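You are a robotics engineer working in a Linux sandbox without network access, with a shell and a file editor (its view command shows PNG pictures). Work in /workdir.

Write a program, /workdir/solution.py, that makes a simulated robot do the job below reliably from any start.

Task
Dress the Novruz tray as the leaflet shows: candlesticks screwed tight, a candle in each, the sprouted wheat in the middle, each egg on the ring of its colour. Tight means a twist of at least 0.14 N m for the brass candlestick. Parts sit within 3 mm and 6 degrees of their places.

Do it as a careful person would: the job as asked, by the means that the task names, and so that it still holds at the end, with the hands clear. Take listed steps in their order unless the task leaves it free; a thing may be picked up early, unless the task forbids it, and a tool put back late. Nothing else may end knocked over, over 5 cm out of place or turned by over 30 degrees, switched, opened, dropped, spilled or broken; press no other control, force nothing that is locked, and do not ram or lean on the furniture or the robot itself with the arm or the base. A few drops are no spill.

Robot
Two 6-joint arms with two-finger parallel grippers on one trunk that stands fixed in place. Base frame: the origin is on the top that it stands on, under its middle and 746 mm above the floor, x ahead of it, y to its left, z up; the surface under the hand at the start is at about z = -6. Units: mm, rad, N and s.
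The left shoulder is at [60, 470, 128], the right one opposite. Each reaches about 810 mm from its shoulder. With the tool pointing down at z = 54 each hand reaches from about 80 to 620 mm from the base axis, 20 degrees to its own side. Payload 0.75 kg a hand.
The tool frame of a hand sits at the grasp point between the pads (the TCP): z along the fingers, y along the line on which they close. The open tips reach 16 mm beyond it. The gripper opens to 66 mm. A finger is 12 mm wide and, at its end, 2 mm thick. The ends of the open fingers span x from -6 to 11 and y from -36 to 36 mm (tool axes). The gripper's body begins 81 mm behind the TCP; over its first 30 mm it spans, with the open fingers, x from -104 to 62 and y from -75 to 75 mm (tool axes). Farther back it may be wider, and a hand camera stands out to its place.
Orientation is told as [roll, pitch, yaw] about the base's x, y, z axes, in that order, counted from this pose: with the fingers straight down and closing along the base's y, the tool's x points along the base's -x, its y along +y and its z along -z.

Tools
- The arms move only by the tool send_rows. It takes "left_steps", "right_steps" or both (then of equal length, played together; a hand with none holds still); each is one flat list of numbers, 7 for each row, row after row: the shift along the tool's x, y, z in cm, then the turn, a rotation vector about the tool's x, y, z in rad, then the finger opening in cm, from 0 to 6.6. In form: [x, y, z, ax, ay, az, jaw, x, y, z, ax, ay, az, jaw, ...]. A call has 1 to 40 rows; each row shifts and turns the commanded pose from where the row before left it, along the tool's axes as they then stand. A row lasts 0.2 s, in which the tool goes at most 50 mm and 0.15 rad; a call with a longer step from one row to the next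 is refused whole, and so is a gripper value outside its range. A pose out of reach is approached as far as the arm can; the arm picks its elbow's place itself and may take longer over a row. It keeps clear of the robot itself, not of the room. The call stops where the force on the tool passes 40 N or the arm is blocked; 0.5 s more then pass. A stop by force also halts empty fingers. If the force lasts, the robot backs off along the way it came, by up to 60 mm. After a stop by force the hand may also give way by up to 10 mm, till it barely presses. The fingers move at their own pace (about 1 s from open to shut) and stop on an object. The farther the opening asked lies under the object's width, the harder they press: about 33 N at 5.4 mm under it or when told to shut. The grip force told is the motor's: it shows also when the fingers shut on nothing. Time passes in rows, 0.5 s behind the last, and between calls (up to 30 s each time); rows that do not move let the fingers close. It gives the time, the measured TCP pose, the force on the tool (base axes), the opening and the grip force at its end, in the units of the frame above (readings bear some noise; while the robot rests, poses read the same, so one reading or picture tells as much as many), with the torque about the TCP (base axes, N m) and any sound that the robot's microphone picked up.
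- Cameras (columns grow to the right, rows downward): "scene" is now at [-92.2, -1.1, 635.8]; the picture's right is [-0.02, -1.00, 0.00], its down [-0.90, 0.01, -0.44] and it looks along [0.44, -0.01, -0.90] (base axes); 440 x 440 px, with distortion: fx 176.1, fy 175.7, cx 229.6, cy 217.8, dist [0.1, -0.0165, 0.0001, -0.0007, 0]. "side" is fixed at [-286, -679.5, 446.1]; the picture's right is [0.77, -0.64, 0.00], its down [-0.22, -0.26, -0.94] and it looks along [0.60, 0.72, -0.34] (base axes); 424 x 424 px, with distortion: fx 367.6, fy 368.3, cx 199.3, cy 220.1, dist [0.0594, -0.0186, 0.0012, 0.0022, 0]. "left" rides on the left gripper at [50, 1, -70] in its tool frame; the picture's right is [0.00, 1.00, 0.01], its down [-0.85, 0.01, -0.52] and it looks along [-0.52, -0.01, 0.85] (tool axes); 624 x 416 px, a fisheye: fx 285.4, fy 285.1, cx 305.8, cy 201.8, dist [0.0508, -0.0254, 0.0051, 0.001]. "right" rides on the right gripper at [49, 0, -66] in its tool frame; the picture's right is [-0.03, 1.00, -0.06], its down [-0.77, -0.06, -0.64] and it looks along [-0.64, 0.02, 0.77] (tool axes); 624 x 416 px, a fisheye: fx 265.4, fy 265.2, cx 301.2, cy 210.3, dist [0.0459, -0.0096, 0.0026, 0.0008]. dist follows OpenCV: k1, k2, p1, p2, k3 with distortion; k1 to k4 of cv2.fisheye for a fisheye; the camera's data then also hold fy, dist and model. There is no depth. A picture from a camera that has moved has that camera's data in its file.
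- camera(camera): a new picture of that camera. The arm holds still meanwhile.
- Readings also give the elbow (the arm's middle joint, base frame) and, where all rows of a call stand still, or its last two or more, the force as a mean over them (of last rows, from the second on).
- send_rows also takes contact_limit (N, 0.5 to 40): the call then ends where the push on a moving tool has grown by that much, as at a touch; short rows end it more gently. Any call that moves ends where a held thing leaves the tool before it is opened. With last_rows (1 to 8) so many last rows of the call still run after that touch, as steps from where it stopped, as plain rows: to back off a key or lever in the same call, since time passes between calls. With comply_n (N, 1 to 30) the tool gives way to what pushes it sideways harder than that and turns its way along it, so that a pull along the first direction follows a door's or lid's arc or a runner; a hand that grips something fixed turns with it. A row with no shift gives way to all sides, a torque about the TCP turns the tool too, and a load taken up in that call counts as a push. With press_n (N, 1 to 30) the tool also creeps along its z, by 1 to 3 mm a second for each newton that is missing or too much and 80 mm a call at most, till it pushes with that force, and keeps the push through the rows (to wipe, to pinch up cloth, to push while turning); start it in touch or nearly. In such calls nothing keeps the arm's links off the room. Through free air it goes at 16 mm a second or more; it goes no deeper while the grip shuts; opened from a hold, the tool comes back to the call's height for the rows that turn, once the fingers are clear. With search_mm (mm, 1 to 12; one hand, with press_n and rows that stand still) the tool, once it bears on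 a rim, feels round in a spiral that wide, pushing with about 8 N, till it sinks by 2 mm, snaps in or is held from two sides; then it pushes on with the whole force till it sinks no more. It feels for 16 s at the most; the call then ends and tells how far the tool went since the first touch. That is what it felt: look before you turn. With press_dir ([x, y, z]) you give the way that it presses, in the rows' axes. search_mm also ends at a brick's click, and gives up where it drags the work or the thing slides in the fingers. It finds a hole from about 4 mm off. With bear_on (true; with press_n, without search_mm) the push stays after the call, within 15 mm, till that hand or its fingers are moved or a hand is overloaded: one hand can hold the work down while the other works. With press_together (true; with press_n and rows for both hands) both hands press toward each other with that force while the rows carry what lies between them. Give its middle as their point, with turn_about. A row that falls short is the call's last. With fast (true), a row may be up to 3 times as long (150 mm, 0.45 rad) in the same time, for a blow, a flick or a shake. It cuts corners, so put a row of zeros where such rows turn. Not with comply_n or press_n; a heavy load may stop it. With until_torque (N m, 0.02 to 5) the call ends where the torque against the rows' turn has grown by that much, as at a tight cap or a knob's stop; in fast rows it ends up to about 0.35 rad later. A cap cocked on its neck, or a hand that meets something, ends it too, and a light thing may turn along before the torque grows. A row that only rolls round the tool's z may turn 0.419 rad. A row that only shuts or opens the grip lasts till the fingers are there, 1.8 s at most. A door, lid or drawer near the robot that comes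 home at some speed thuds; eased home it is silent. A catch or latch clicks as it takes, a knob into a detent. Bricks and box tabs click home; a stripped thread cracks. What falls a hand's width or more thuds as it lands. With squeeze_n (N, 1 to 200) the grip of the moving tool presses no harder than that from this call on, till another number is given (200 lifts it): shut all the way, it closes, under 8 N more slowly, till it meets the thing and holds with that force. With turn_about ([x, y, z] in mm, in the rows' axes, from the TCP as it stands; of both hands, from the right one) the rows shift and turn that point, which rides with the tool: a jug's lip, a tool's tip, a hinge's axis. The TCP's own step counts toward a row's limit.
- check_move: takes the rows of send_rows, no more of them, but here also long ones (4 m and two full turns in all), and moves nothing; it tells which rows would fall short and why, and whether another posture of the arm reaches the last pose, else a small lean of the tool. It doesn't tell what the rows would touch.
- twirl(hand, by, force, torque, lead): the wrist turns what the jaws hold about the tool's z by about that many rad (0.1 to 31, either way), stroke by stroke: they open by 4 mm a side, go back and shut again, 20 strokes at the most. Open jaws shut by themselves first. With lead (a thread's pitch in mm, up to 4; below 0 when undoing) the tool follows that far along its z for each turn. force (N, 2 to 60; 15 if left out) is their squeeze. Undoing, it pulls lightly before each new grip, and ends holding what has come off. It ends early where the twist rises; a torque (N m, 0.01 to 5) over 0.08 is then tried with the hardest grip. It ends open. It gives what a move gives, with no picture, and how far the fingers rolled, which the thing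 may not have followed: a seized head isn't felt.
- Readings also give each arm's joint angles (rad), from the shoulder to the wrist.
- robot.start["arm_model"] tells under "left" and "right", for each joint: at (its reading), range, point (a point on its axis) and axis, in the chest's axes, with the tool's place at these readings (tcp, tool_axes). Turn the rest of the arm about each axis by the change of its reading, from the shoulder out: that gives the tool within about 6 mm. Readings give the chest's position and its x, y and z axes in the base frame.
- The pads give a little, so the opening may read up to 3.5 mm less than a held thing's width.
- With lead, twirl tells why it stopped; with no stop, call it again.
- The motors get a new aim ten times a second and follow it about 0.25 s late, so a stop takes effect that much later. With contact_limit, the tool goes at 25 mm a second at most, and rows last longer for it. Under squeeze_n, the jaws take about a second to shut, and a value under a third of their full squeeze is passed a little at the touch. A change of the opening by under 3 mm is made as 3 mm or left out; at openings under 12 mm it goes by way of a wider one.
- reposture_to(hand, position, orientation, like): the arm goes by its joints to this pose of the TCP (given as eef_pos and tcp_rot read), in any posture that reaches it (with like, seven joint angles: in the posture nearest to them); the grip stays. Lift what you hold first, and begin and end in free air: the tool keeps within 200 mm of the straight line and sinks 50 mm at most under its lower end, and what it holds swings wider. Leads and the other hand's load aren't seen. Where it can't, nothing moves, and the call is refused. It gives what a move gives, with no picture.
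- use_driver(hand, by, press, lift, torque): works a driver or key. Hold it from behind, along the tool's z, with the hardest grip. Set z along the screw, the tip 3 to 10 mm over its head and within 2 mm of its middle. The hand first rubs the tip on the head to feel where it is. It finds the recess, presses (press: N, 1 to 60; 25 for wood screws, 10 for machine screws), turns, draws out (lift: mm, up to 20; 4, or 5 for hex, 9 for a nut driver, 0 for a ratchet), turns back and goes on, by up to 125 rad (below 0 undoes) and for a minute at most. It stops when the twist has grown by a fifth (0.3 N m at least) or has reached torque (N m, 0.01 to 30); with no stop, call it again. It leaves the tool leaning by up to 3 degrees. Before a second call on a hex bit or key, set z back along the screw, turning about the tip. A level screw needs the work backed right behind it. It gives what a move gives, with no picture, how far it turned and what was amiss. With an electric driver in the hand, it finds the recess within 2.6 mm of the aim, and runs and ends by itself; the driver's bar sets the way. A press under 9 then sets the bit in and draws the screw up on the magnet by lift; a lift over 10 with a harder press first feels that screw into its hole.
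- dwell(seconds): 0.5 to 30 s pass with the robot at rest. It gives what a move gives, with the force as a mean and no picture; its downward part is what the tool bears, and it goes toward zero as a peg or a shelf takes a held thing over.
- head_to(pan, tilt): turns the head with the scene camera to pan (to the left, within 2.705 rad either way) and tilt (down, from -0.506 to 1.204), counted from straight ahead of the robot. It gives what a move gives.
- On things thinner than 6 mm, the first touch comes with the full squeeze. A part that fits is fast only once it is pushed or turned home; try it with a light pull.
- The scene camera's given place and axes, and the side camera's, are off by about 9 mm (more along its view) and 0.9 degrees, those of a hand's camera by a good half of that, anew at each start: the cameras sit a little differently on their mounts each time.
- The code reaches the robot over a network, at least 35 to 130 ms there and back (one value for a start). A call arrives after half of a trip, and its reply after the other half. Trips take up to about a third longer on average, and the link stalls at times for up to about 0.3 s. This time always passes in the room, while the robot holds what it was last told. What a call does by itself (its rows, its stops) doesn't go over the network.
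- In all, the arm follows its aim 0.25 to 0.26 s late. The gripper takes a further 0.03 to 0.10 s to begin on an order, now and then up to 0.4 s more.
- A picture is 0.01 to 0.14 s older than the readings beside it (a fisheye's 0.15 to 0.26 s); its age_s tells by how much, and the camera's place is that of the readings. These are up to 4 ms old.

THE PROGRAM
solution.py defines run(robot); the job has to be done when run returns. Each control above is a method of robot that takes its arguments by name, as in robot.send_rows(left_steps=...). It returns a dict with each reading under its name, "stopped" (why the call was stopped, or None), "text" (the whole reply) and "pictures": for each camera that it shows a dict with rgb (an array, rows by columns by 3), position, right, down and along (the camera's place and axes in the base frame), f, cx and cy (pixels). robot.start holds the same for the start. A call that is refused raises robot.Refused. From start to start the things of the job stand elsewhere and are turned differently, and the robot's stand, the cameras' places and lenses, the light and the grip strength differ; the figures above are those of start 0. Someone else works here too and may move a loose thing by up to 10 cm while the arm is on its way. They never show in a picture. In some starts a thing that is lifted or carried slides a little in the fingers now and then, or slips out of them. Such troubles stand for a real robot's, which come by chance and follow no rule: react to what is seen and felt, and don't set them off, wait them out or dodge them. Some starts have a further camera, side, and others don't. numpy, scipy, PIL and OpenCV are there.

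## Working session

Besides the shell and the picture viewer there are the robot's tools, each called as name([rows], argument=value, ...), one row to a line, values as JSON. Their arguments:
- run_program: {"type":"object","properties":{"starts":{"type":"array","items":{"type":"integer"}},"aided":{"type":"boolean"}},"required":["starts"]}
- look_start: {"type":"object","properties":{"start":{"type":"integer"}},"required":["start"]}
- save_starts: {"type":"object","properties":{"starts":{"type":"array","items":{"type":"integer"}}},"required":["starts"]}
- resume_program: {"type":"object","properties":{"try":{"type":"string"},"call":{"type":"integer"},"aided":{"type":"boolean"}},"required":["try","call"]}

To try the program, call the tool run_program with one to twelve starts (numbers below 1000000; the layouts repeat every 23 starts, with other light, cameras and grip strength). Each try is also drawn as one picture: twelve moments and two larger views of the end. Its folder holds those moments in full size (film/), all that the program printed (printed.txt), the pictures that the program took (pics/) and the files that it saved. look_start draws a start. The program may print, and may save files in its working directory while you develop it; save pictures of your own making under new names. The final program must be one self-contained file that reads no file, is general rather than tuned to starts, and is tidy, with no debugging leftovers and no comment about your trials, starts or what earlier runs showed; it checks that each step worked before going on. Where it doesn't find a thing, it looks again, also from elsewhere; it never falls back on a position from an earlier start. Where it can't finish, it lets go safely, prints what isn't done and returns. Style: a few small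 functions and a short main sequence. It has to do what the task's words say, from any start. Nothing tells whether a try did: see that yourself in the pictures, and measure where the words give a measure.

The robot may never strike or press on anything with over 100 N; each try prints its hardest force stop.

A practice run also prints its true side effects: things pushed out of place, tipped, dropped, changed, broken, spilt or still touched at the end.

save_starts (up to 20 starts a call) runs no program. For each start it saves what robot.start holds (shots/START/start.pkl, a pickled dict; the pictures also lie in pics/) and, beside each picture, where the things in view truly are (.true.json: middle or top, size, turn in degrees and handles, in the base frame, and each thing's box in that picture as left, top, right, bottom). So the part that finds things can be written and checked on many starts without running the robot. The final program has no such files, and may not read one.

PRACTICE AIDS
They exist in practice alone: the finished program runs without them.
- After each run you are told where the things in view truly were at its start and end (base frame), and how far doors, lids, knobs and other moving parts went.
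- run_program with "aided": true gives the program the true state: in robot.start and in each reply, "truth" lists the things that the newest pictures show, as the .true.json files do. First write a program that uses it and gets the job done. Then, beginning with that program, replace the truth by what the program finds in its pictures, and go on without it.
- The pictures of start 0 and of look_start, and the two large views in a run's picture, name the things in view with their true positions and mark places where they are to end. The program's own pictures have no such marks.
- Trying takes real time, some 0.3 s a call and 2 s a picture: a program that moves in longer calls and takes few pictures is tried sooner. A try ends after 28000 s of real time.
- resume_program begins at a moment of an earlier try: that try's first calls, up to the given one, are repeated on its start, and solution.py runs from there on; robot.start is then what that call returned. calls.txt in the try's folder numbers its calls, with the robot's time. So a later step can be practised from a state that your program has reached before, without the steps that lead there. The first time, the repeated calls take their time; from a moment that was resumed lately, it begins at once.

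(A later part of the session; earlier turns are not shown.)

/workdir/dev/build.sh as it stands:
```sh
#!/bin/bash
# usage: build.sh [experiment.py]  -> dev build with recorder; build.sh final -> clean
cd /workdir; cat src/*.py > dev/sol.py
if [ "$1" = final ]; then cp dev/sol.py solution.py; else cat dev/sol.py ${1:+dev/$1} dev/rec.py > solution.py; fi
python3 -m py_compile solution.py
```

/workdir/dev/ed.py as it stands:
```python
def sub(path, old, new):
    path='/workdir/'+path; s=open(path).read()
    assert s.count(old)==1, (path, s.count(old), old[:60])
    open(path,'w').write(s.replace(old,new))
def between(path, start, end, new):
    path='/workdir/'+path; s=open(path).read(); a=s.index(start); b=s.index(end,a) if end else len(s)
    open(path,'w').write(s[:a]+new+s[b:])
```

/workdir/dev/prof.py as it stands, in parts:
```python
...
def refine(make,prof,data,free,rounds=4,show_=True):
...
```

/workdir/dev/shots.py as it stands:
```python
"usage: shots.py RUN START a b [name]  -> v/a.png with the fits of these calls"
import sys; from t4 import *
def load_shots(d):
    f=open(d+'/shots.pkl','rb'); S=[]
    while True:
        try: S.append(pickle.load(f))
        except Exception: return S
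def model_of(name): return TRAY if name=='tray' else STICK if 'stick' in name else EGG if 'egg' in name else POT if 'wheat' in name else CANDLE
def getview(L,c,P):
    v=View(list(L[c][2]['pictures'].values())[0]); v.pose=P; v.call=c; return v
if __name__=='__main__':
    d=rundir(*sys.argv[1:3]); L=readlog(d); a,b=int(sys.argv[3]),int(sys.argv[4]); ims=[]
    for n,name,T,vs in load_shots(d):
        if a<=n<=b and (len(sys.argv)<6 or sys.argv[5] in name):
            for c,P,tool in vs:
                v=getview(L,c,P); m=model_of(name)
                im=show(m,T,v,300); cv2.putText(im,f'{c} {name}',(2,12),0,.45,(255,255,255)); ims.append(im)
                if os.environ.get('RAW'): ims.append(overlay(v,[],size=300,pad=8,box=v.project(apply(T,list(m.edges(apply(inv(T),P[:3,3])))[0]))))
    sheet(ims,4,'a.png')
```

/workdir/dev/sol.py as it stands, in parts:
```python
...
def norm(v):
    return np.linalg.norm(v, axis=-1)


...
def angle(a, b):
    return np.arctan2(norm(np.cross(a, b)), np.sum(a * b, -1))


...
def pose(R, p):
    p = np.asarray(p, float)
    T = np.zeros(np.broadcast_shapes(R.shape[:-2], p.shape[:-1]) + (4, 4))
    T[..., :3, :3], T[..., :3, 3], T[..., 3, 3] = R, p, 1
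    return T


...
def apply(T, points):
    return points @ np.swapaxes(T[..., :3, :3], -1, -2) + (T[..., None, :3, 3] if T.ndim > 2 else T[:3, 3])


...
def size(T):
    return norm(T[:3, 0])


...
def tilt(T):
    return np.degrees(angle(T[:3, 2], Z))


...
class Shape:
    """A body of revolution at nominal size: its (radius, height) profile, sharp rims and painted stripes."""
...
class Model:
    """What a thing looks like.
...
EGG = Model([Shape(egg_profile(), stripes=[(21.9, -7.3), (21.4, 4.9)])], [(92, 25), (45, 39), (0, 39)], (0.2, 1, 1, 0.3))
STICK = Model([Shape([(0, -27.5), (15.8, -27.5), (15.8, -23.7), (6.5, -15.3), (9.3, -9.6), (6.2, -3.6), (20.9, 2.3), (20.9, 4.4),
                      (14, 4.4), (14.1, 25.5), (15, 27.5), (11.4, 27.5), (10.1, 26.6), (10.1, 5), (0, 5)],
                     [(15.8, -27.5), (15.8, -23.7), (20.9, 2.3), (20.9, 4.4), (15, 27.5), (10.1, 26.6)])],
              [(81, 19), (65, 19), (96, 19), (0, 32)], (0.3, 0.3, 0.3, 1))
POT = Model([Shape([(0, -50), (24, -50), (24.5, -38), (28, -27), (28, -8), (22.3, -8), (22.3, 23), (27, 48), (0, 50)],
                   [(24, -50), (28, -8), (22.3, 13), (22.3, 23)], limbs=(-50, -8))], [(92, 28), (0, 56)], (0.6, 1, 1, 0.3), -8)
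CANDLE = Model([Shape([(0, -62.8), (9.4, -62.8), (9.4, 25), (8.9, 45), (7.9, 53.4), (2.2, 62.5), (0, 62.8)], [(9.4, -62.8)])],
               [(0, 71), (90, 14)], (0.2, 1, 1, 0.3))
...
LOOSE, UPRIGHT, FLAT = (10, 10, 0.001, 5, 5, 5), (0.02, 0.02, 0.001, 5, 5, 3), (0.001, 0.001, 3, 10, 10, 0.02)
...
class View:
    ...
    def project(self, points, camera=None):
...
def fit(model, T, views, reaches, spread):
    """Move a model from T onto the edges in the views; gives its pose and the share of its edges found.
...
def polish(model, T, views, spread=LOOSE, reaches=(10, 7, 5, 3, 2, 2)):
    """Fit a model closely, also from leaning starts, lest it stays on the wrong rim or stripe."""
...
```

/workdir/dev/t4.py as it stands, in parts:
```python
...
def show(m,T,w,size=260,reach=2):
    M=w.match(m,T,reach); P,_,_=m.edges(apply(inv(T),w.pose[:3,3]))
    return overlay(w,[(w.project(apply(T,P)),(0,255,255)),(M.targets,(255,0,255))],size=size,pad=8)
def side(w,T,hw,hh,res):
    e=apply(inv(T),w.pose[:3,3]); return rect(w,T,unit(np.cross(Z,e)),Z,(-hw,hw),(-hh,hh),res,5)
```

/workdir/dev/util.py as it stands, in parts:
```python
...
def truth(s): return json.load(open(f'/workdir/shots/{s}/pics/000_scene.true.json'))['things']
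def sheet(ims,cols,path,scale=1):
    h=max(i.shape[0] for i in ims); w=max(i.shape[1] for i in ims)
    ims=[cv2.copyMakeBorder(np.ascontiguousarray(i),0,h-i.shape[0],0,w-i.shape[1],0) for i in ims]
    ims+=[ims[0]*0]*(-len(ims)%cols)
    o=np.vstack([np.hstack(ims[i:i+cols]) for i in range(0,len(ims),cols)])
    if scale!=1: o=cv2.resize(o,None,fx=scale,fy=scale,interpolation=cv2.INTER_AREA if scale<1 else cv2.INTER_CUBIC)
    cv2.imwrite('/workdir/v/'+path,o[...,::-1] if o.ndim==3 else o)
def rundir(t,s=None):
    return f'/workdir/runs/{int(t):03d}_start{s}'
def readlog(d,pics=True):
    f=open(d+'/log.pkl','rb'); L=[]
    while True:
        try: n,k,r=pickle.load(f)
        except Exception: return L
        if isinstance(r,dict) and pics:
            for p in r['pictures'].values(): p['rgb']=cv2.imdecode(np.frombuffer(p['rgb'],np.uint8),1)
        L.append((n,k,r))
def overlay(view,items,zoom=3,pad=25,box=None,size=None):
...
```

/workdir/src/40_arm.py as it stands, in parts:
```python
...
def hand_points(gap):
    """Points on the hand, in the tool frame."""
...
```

View /workdir/v/a.png

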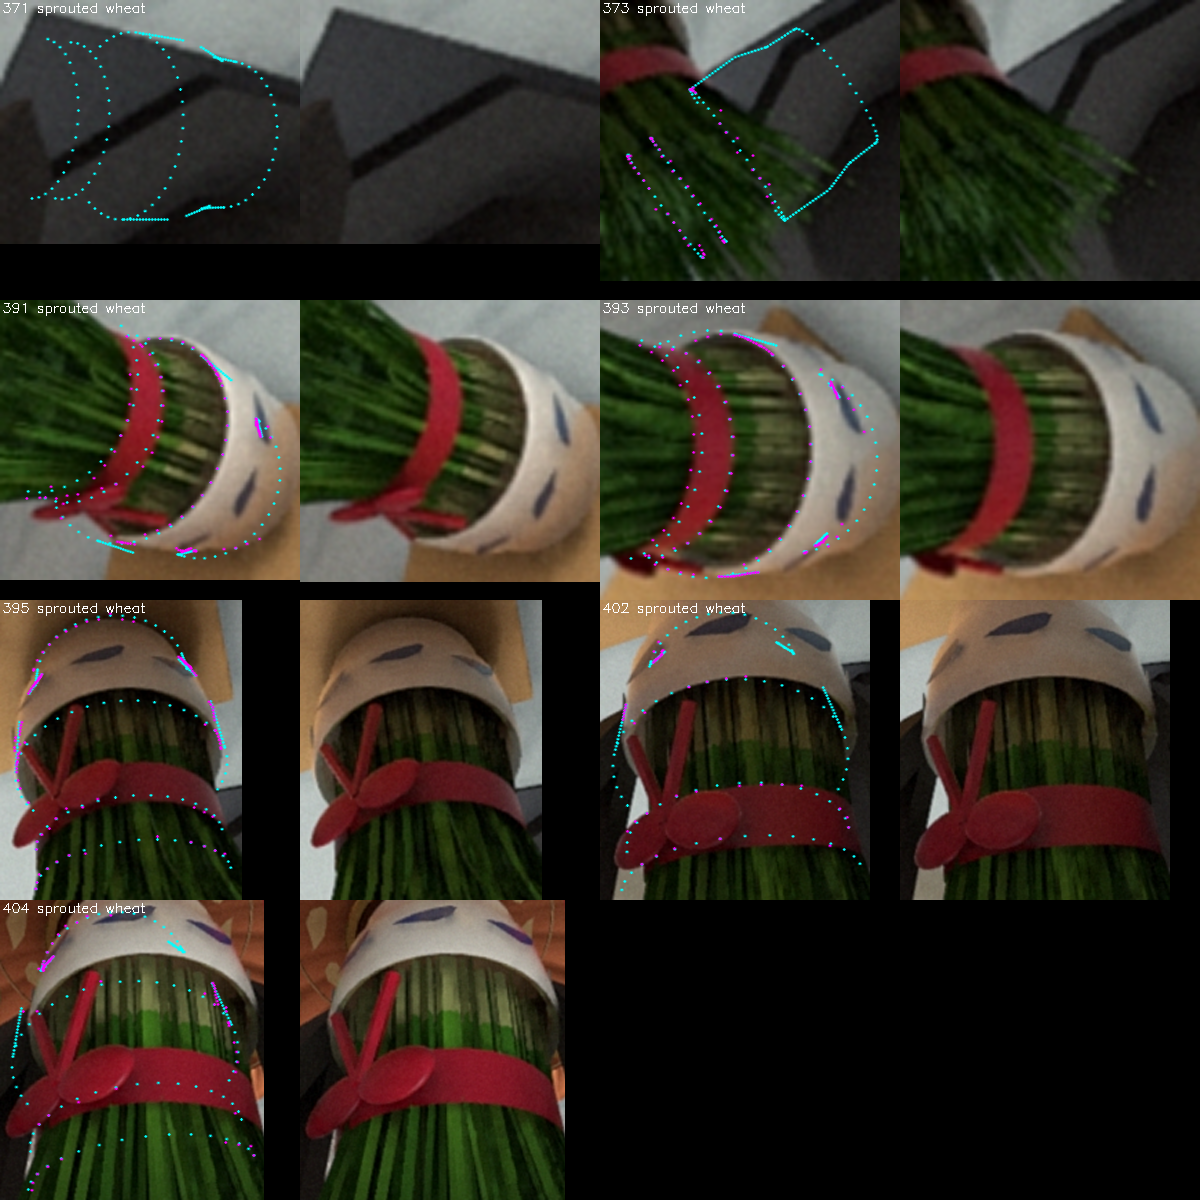

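```bash
cd /workdir/dev && cat prof.py; cat > /tmp/a.py <<'EOF'
import sys; sys.path.insert(0,'/workdir/dev')
from shots import *
d=rundir(17,15); L=readlog(d); S=load_shots(d); ims=[]
for n,name,T,vs in S:
    if 'wheat' in name and n in (469,487,471) :
        for c,P,tool in vs[:2]:
            v=getview(L,c,P); print(n,c,np.degrees(angle(P[:3,3]-T[:3,3],T[:3,2]))); ims.append(side(v,T,36,60,0.2))
sheet(ims,5,'a.png'); ims=[]
for n,name,T,vs in S:
    if name=='candle' and n>1147 and n<1200 and tilt(T)>80:
        for c,P,tool in vs[:2]:
            v=getview(L,c,P); print(n,c,np.degrees(angle(P[:3,3]-T[:3,3],T[:3,2]))); ims.append(side(v,T,16,75,0.15))
sheet(ims[:8],8,'b.png')
EOF
python3 /tmp/a.py; grep "inspect candle \|hover" ../runs/017_start15/dbg.txt | tail -6; python3 -c "
from util import *
for t in truth(15): print(t['name'],t.get('size'),t.get('foot_top_z'),t.get('tilt'))"
```

```text
from t4 import *
def refine(make,prof,data,free,rounds=4,show_=True):
    "data: list of [T, views]; free: (n,2) prior sd in mm"
    prof=np.array(prof,float); free=np.array(free,float).ravel()
    for it in range(rounds):
        m=make(prof); A=0;b=0; Q=[]
        u=np.arange(0,len(prof)-1+1e-9,.01); dense=blend(u,np.arange(len(prof)),prof); tree=cKDTree(dense)
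        for d in data:
            d[0],q=fit(m,d[0],d[1],(4,3,2,2),(10,10,1e-3,5,5,5)); T=d[0]; Q.append(q); sl=fit.slip.reshape(-1,2); J=[];r=[]
            for k,w in enumerate(d[1]):
                M=w.match(m,T,2,sl[k]); P=M.points
                if not len(P): continue
                r0=M.misses(T); r.append(r0+M.across@sl[k])
                ui=u[tree.query(np.c_[norm(P[:,:2]),P[:,2]])[1]]; B=np.clip(1-abs(ui[:,None]-np.arange(len(prof))),0,1)
                f=lambda dP:np.sum((w.project(apply(T,P+.01*dP))-w.project(apply(T,P)))*M.across,1)*100
                Jp=(B[:,:,None]*np.c_[f(unit(P*[1,1,0])),f(Z)][:,None]).reshape(len(P),-1)
                S=np.zeros((len(P),sl.size)); S[:,2*k:2*k+2]=M.across
                J.append(np.c_[Jp,np.array([(M.misses(T@nudge(e*.01))-r0)*100 for e in np.eye(6)]).T,S])
            J=np.vstack(J); r=np.concatenate(r); W=1/(.16+r**2); n=prof.size; pr=np.r_[np.zeros(n),.01,.01,1e6,.04,.04,.04,[1/.12**2]*sl.size]
            H=J.T*W@J+np.diag(pr); g=J.T*W@r+pr*np.r_[np.zeros(n+6),sl.ravel()]; K=H[:n,n:]@inv(H[n:,n:]); A=A+H[:n,:n]-K@H[n:,:n]; b=b+g[:n]-K@g[n:]
        prof-=1.5*np.linalg.solve(A+np.diag(30/(free**2+1e-9)),b).reshape(-1,2)
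    print(np.mean(Q).round(3),np.round(Q,2)); print([tuple(p) for p in prof.round(1).tolist()]); return prof
def load(name):
    D=[]; last=None
    for s,T,ix in pickle.load(open(name+'.pkl','rb')):
        if s!=last: out,V=views_of(8,s,View); last=s
        D.append([T,[V[i] for i in ix],s,gauge(out['tray'],s)])
    return D
def report(D,m):
    for T,vs,s,G in D:
        T,q=fit(m,T,vs,(3,2,2),(10,10,1e-3,5,5,5))
        t=min(truth(s),key=lambda t:norm(t['centre']-T[:3,3])); print(s,(T[:3,3]-apply(G,np.array(t['centre']))).round(1),(np.degrees(angle(T[:3,2],Z))-t['tilt']).round(1),fit.slip.round(1),end=' ; ')
if __name__=='__main__':
    D=load('stick')
    p=[(0,-27.5),(16,-27.5),(16,-24.5),(6,-14.5),(8.3,-9),(6.5,-4),(13,2.5),(21,2.5),(21,4.5),(14,4.5),(14,25.5),(15,27.5),(11.5,27.5),(10.5,7.5),(0,7.5)]
    fr=np.ones((15,2)); fr[[0,13,14]]=0; fr[[6,9],1]=0
    def make(p):
        p=p.copy(); p[0,1]=p[1,1]; p[6,1]=p[7,1]; p[9,1]=p[8,1]; return Model([Shape(p,p[[1,2,7,8,11,12]])],(),STICK.weights)
    p=refine(make,p,D,fr,6); report(D,make(p))
    ims=[]
    for T,vs,s,G in D:
        for w in vs:
            e=apply(inv(T),w.pose[:3,3])
            if abs(unit(e)[2])<.1 or unit(e)[2]>.6: ims.append(side(w,T,26,34,.2))
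    sheet(ims[:12],6,'a.png')
469 467 95.24079312104477
469 469 99.08645482802117
471 471 102.28194320484472
487 485 88.34557844227507
487 487 114.49862079824841
1150 1148 131.69910770856492
1150 1150 68.36459666038716
1154 1152 89.68338096883129
1154 1154 62.21232515632071
1156 1156 39.033522418204235
1164 1164 29.726607526527502
1174 1172 84.83223445295488
1174 1174 114.96275506305605
1176 1176 92.01114879116358
1182 1182 93.14415042614135
1193 1191 88.99460847878677
1193 1193 116.66499769110368
1195 1195 91.26257439062212
[1154 1925s] inspect candle [ 369.1 -148.7    9.3] 90.31 0.94 0.94 <err 2.7 -0.6 2.1 tilt 90>
[1156 1937s] hover [ 0.7 -1.   1.9] 1.45 0.86 <err 3.3 -1.5 4.0 tilt 90>
[1174 1963s] inspect candle [ 367.9 -150.4    9.9] 90.49 0.92 0.92 <err 1.5 0.7 2.6 tilt 90>
[1176 1977s] hover [-0.4 -0.2  1.6] 0.13 0.93 <err 1.1 0.5 4.2 tilt 90>
[1193 2006s] inspect candle [ 370.8 -149.5    9.9] 90.33 0.92 0.92 <err 1.4 0.6 2.7 tilt 90>
[1195 2014s] hover [-0.3 -0.2  2.2] 0.25 0.92 <err 1.0 0.4 4.8 tilt 90>
copper novruz tray [257.0, 257.0, 19.0] [-1.0, 18.0] 0
green dyed egg [42.0, 42.0, 54.0] [-16.0, 52.0] 101
blue dyed egg [42.0, 42.0, 54.0] [-12.0, 49.0] 101
yellow dyed egg [42.0, 42.0, 54.0] [-12.0, 49.0] 101
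red dyed egg [42.0, 42.0, 54.0] [-9.0, 47.0] 85
red novruz candle [19.0, 19.0, 120.0] [6.0, 126.0] 0
red novruz candle [19.0, 19.0, 120.0] [6.0, 126.0] 0
pot of sprouted wheat [53.0, 53.0, 95.0] [6.0, 101.0] 0
brass candlestick [40.0, 40.0, 52.0] [-6.0, 42.0] 81
brass candlestick [40.0, 40.0, 52.0] [-6.0, 42.0] 81
leaflet [420.0, 193.0, 265.0] [-1.0, 264.0] 0
candle board [181.0, 181.0, 32.0] [-1.0, 31.0] 0
egg stand [162.0, 162.0, 19.0] [-1.0, 18.0] 0
blue jeans None None None
yellow t-shirt None None None
```

View /workdir/v/a.png

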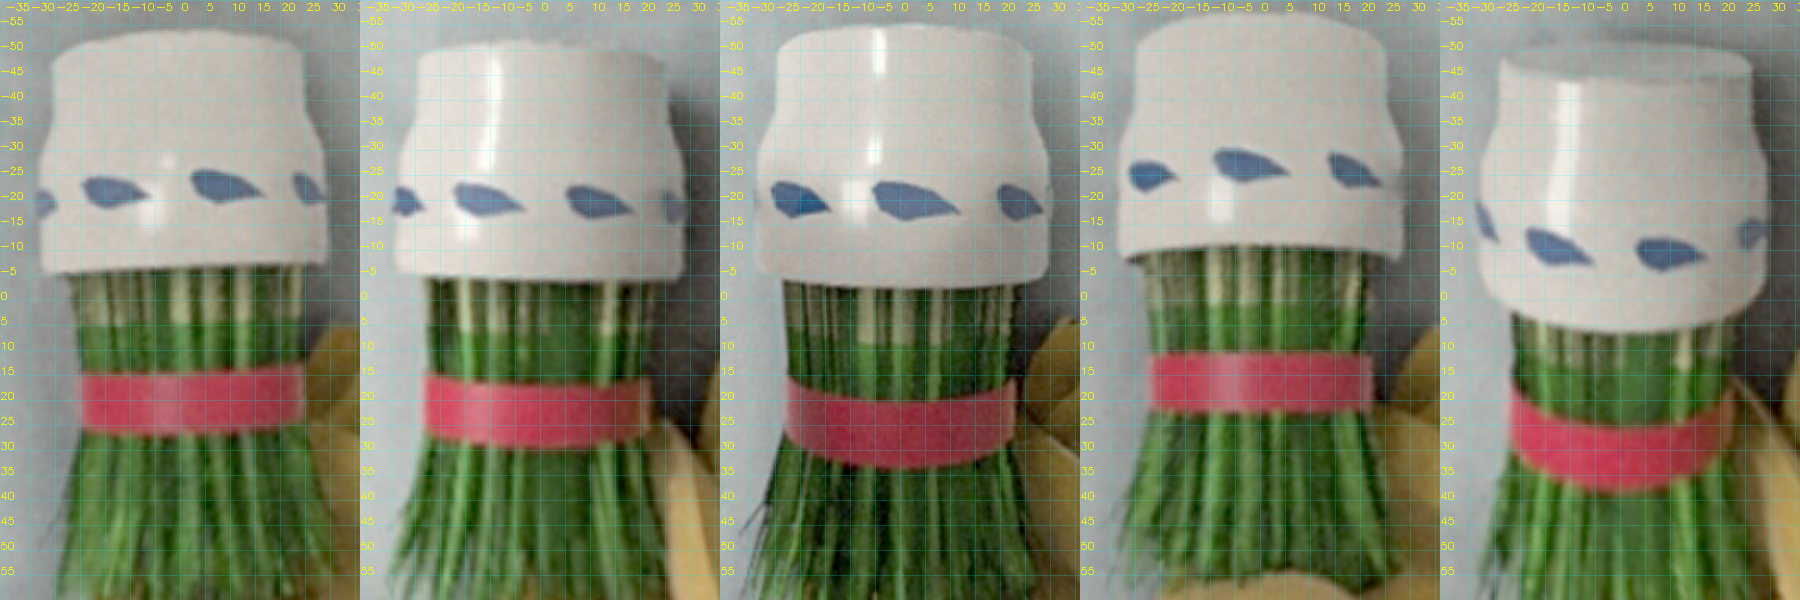

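View /workdir/v/b.png

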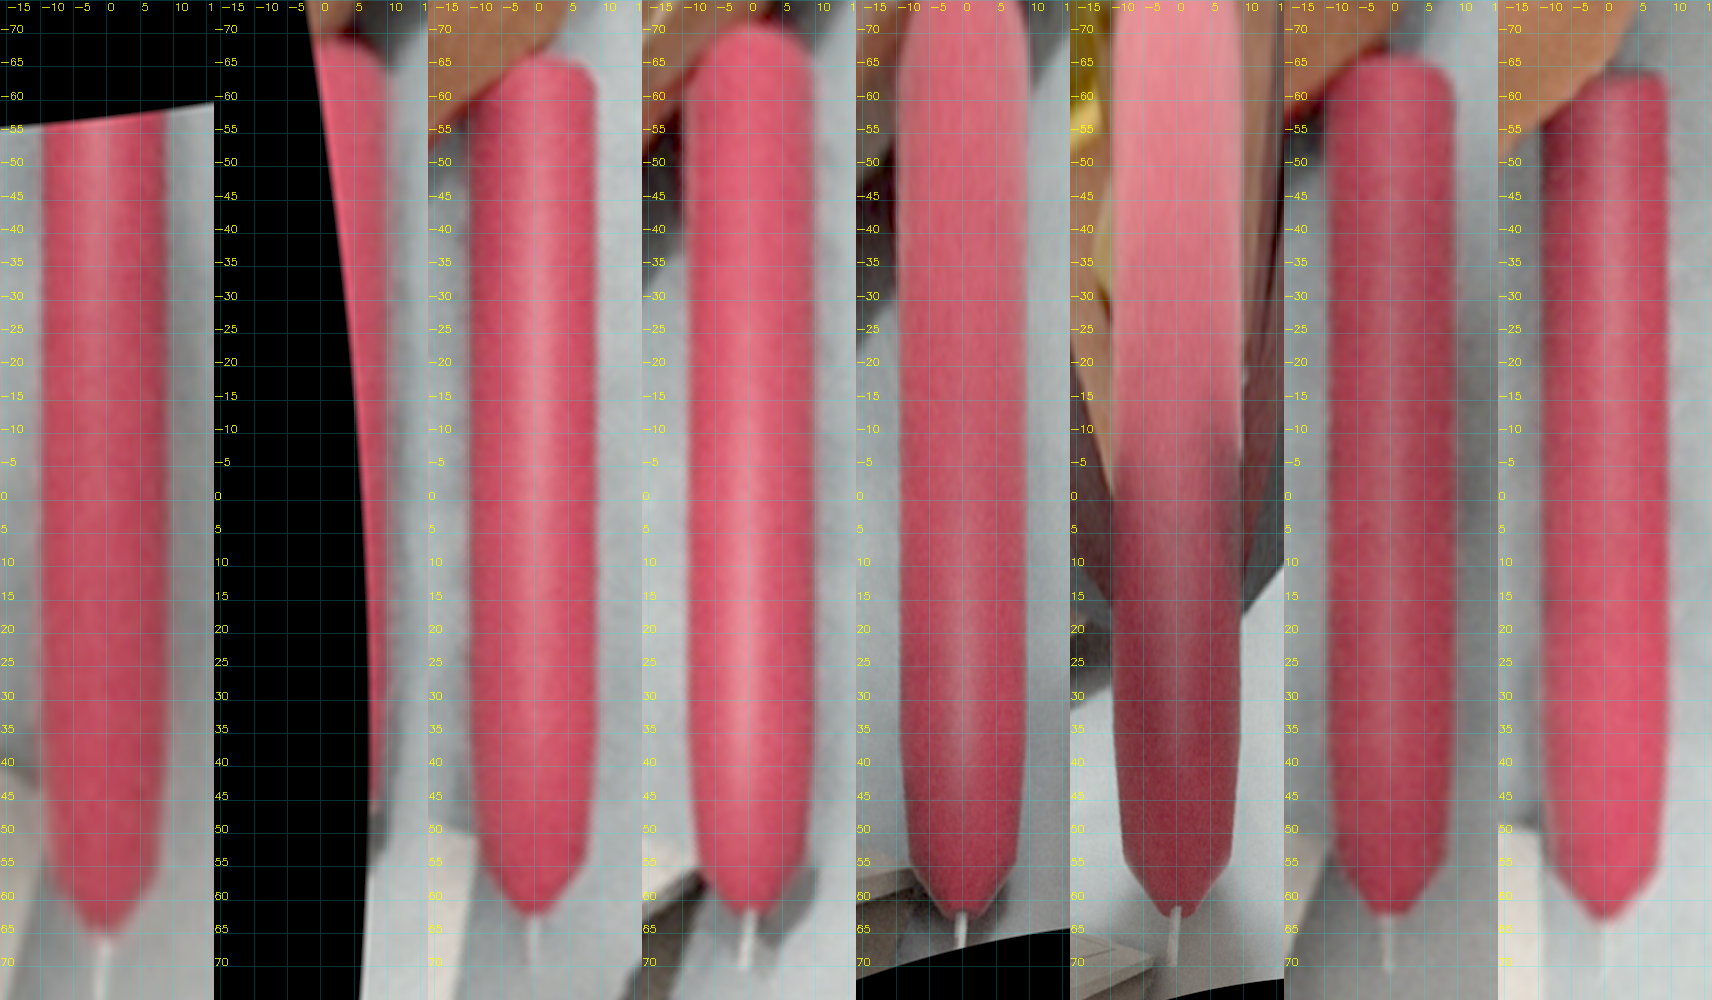

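```bash
cd /workdir/dev && cat > prof2.py <<'EOF'
from shots import *; from prof import refine
def groups(run,s,key):
    d=rundir(run,s); L=readlog(d); S=load_shots(d); D=[]
    for a,b in zip(S,S[1:]):
        if key(a[1]) and a[1]==b[1] and len(a[3])==2 and len(b[3])==1:
            tr=[t for t in L[b[0]][2].get('truth',[]) if set(a[1].split())<=set(t['name'].split()) and 'board' not in t['name']]
            t=min(tr,key=lambda t:norm(t['centre']-a[2][:3,3]))
            D.append([a[2],[getview(L,c,P) for c,P,_ in a[3]+b[3]],a[0],t])
    return D
def rep(D,m):
    for T,vs,n,t in D:
        o=[]
        for v in vs:
            U,q=fit(m,T,[v],(4,3,2,2),LOOSE); o.append('%.3f'%(norm(U[:3,3]-v.pose[:3,3])/norm(T[:3,3]-v.pose[:3,3])))
        print(n,'dz %.1f'%(T[2,3]-t['centre'][2]+.8),'tilt %.1f %d'%(tilt(T),t['tilt']),*o)
if __name__=='__main__':
    D=groups(17,15,lambda n:n=='candle')
    p=[(0,-63),(9.8,-63),(9.8,25),(9.7,38),(8.2,57),(2,66),(0,66)]
    fr=np.ones((7,2)); fr[[0,6]]=0; fr[2,1]=0
    def make(p):
        p=np.array(p); p[0,1]=p[1,1]; p[6,1]=p[5,1]; return Model([Shape(p,p[[1]])],(),CANDLE.weights)
    p=refine(make,p,D,fr,10); rep(D,make(p))
    D=groups(17,15,lambda n:'wheat' in n)
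    D[0][0]=pose(np.eye(3)*size(D[0][0]),[229,-367,53])
    p=[(0,-50),(24.5,-50),(24.6,-37),(28.5,-26),(28.5,-7),(22.4,-7),(22.4,14),(22.4,24.5),(27,52),(0,52)]
    fr=np.ones((10,2)); fr[[0,5,8,9]]=0
    def make(p):
        p=np.array(p); p[0,1]=p[1,1]; p[5,1]=p[4,1]; return Model([Shape(p,p[[1,4,6,7]],limbs=(-60,p[4,1]))],(),POT.weights)
    for d in D: d[0],q=polish(make(p),d[0],d[1])
    p=refine(make,p,D,fr,10); rep(D,make(p))
    sheet([show(make(p),T,v) for T,vs,_,_ in D for v in vs],6,'a.png')
    rep(groups(17,15,lambda n:'stick' in n),STICK); rep(groups(17,15,lambda n:'egg' in n),EGG)
EOF
python3 prof2.py
```

```text
0.859 [0.8  0.87 0.81 0.84 0.77 0.94 0.93 0.92]
[(0.0, -63.0), (9.7, -59.9), (9.7, 25.0), (9.6, 38.0), (8.1, 56.3), (1.7, 65.7), (0.0, 66.0)]
999 dz 0.1 tilt 0.1 0 1.017 1.023 0.998
1018 dz 0.3 tilt 0.2 0 1.006 0.994 0.996
1038 dz 1.0 tilt 0.1 0 1.002 1.008 0.999
1060 dz 0.5 tilt 0.3 0 0.998 0.997 0.982
1081 dz 0.8 tilt 0.0 0 0.999 0.993 1.011
1154 dz 1.7 tilt 89.9 90 1.007 1.011 0.990
1174 dz 1.3 tilt 90.2 90 1.000 1.009 1.001
1193 dz 1.6 tilt 90.0 90 1.007 1.005 0.997
0.771 [0.58 0.85 0.83 0.82]
[(0.0, -50.0), (25.0, -47.6), (25.1, -36.3), (28.4, -27.4), (27.4, -5.8), (22.4, -7.0), (21.9, 12.6), (21.5, 23.1), (27.0, 52.0), (0.0, 52.0)]
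393 dz -1.1 tilt 0.2 0 1.025 1.024 1.009
469 dz 1.5 tilt 89.4 90 1.000 1.001 0.999
487 dz 1.6 tilt 89.3 90 1.001 0.996 1.000
521 dz 1.2 tilt 77.7 78 1.003 1.010 0.999
69 dz -0.6 tilt 80.4 81 1.004 1.004 0.999
138 dz -0.2 tilt 105.1 106 1.008 0.999 0.996
165 dz 0.6 tilt 85.4 85 1.005 1.004 1.007
185 dz 0.3 tilt 85.2 85 1.006 1.015 0.998
252 dz 0.9 tilt 80.6 81 1.008 1.013 1.008
277 dz -0.4 tilt 78.6 78 1.010 1.006 1.007
548 dz 1.3 tilt 101.5 101 1.003 1.003 0.998
574 dz 1.1 tilt 4.9 3 1.002 0.997 0.991
609 dz 0.3 tilt 100.5 101 1.006 0.994 0.997
639 dz 2.0 tilt 100.7 101 0.997 1.007 1.000
670 dz 1.2 tilt 100.8 101 0.995 0.997 0.992
706 dz 1.2 tilt 100.9 101 0.997 0.998 0.989
733 dz 1.1 tilt 101.2 101 0.997 1.007 0.997
799 dz 0.9 tilt 101.3 101 1.000 1.000 0.993
860 dz -19.4 tilt 103.4 24 1.010 1.002 0.997
896 dz -0.1 tilt 84.4 85 1.004 1.003 1.000
918 dz 0.8 tilt 84.4 85 1.010 1.010 1.010
938 dz 0.4 tilt 84.4 85 1.011 1.009 0.985
```

View /workdir/v/a.png

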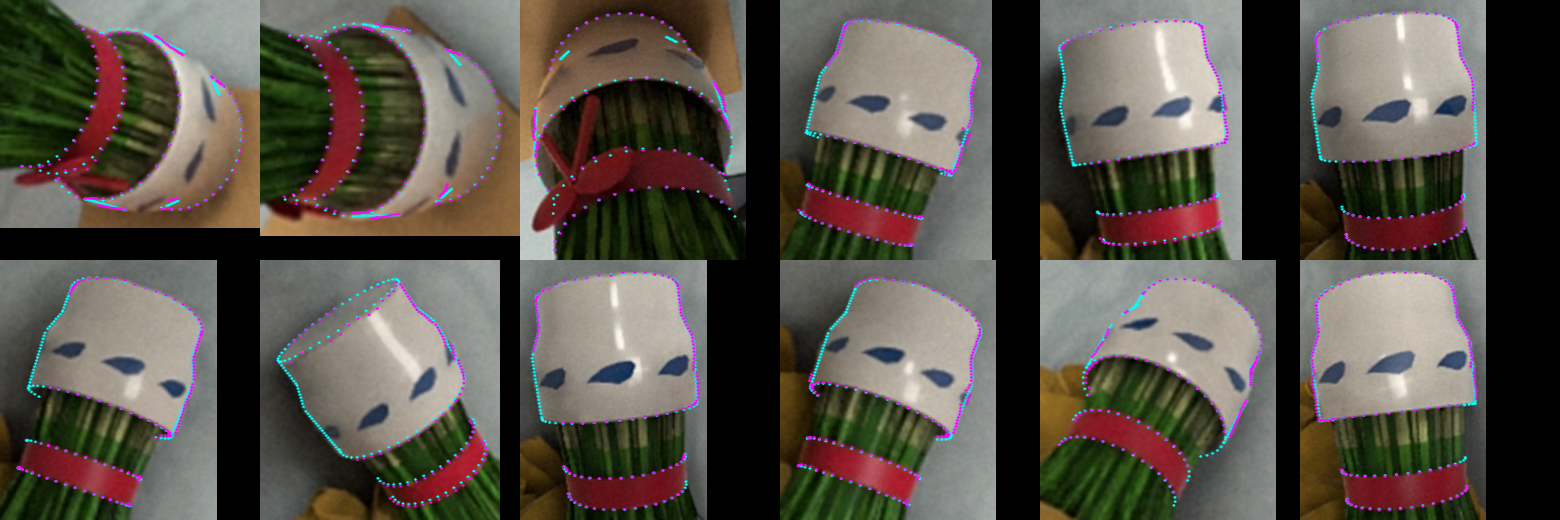

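```bash
cd /workdir && cat > /tmp/e.py <<'EOF'
import sys; sys.path.insert(0,'/workdir/dev')
from ed import *
between('src/20_shapes.py','POT = Model',None,'''POT = Model([Shape([(0, -50), (25, -50), (25.1, -38.7), (28.2, -29.8), (27.6, -8.2), (22.4, -8.2), (21.9, 10.2), (21.5, 20.7),
                    (27, 52), (0, 52)], [(25, -50), (27.6, -8.2), (21.9, 10.2), (21.5, 20.7)], limbs=(-50, -8.2))],
            [(90, 28), (0, 56)], (0.6, 1, 1, 0.1), -8)
CANDLE = Model([Shape([(0, -62.8), (7.5, -62.8), (9.7, -60), (9.7, 25), (9.6, 38), (8.1, 56.3), (1.7, 65.7), (0, 65.7)],
                      [(9.7, -60)], limbs=(-60, 99))], [(0, 71), (90, 14)], (0.2, 1, 1, 0.3))
''')
EOF
python3 /tmp/e.py; dev/build.sh; cd dev; cat > /tmp/a.py <<'EOF'
import sys; sys.path.insert(0,'/workdir/dev')
from shots import *
d=rundir(17,15); L=readlog(d); S=load_shots(d); ims=[]
for call in (371,83,201,402,1093,592):
    c,P,tool=next(x for s in S for x in s[3] if x[0]==call); v=getview(L,c,P)
    side_=list(L[c][2]['pictures'])[0]; gap=next(L[k][2][side_+'_finger_gap'] for k in range(c,0,-1) if side_+'_finger_gap' in L[k][2])
    H=hand_points(gap); H=H[H[:,2]>-66]; v.lens['rgb']=np.uint8(255*(v.lens['rgb']/255)**.6); v.lens['rgb'][v.clear==0,2]=160
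    ims.append(overlay(v,[(v.project(apply(tool,H)),(255,255,0))],zoom=1,pad=0,box=[(0,0),(624,416)]))
sheet(ims,3,'a.png')
EOF
python3 /tmp/a.py
```

```text
(no output)
```

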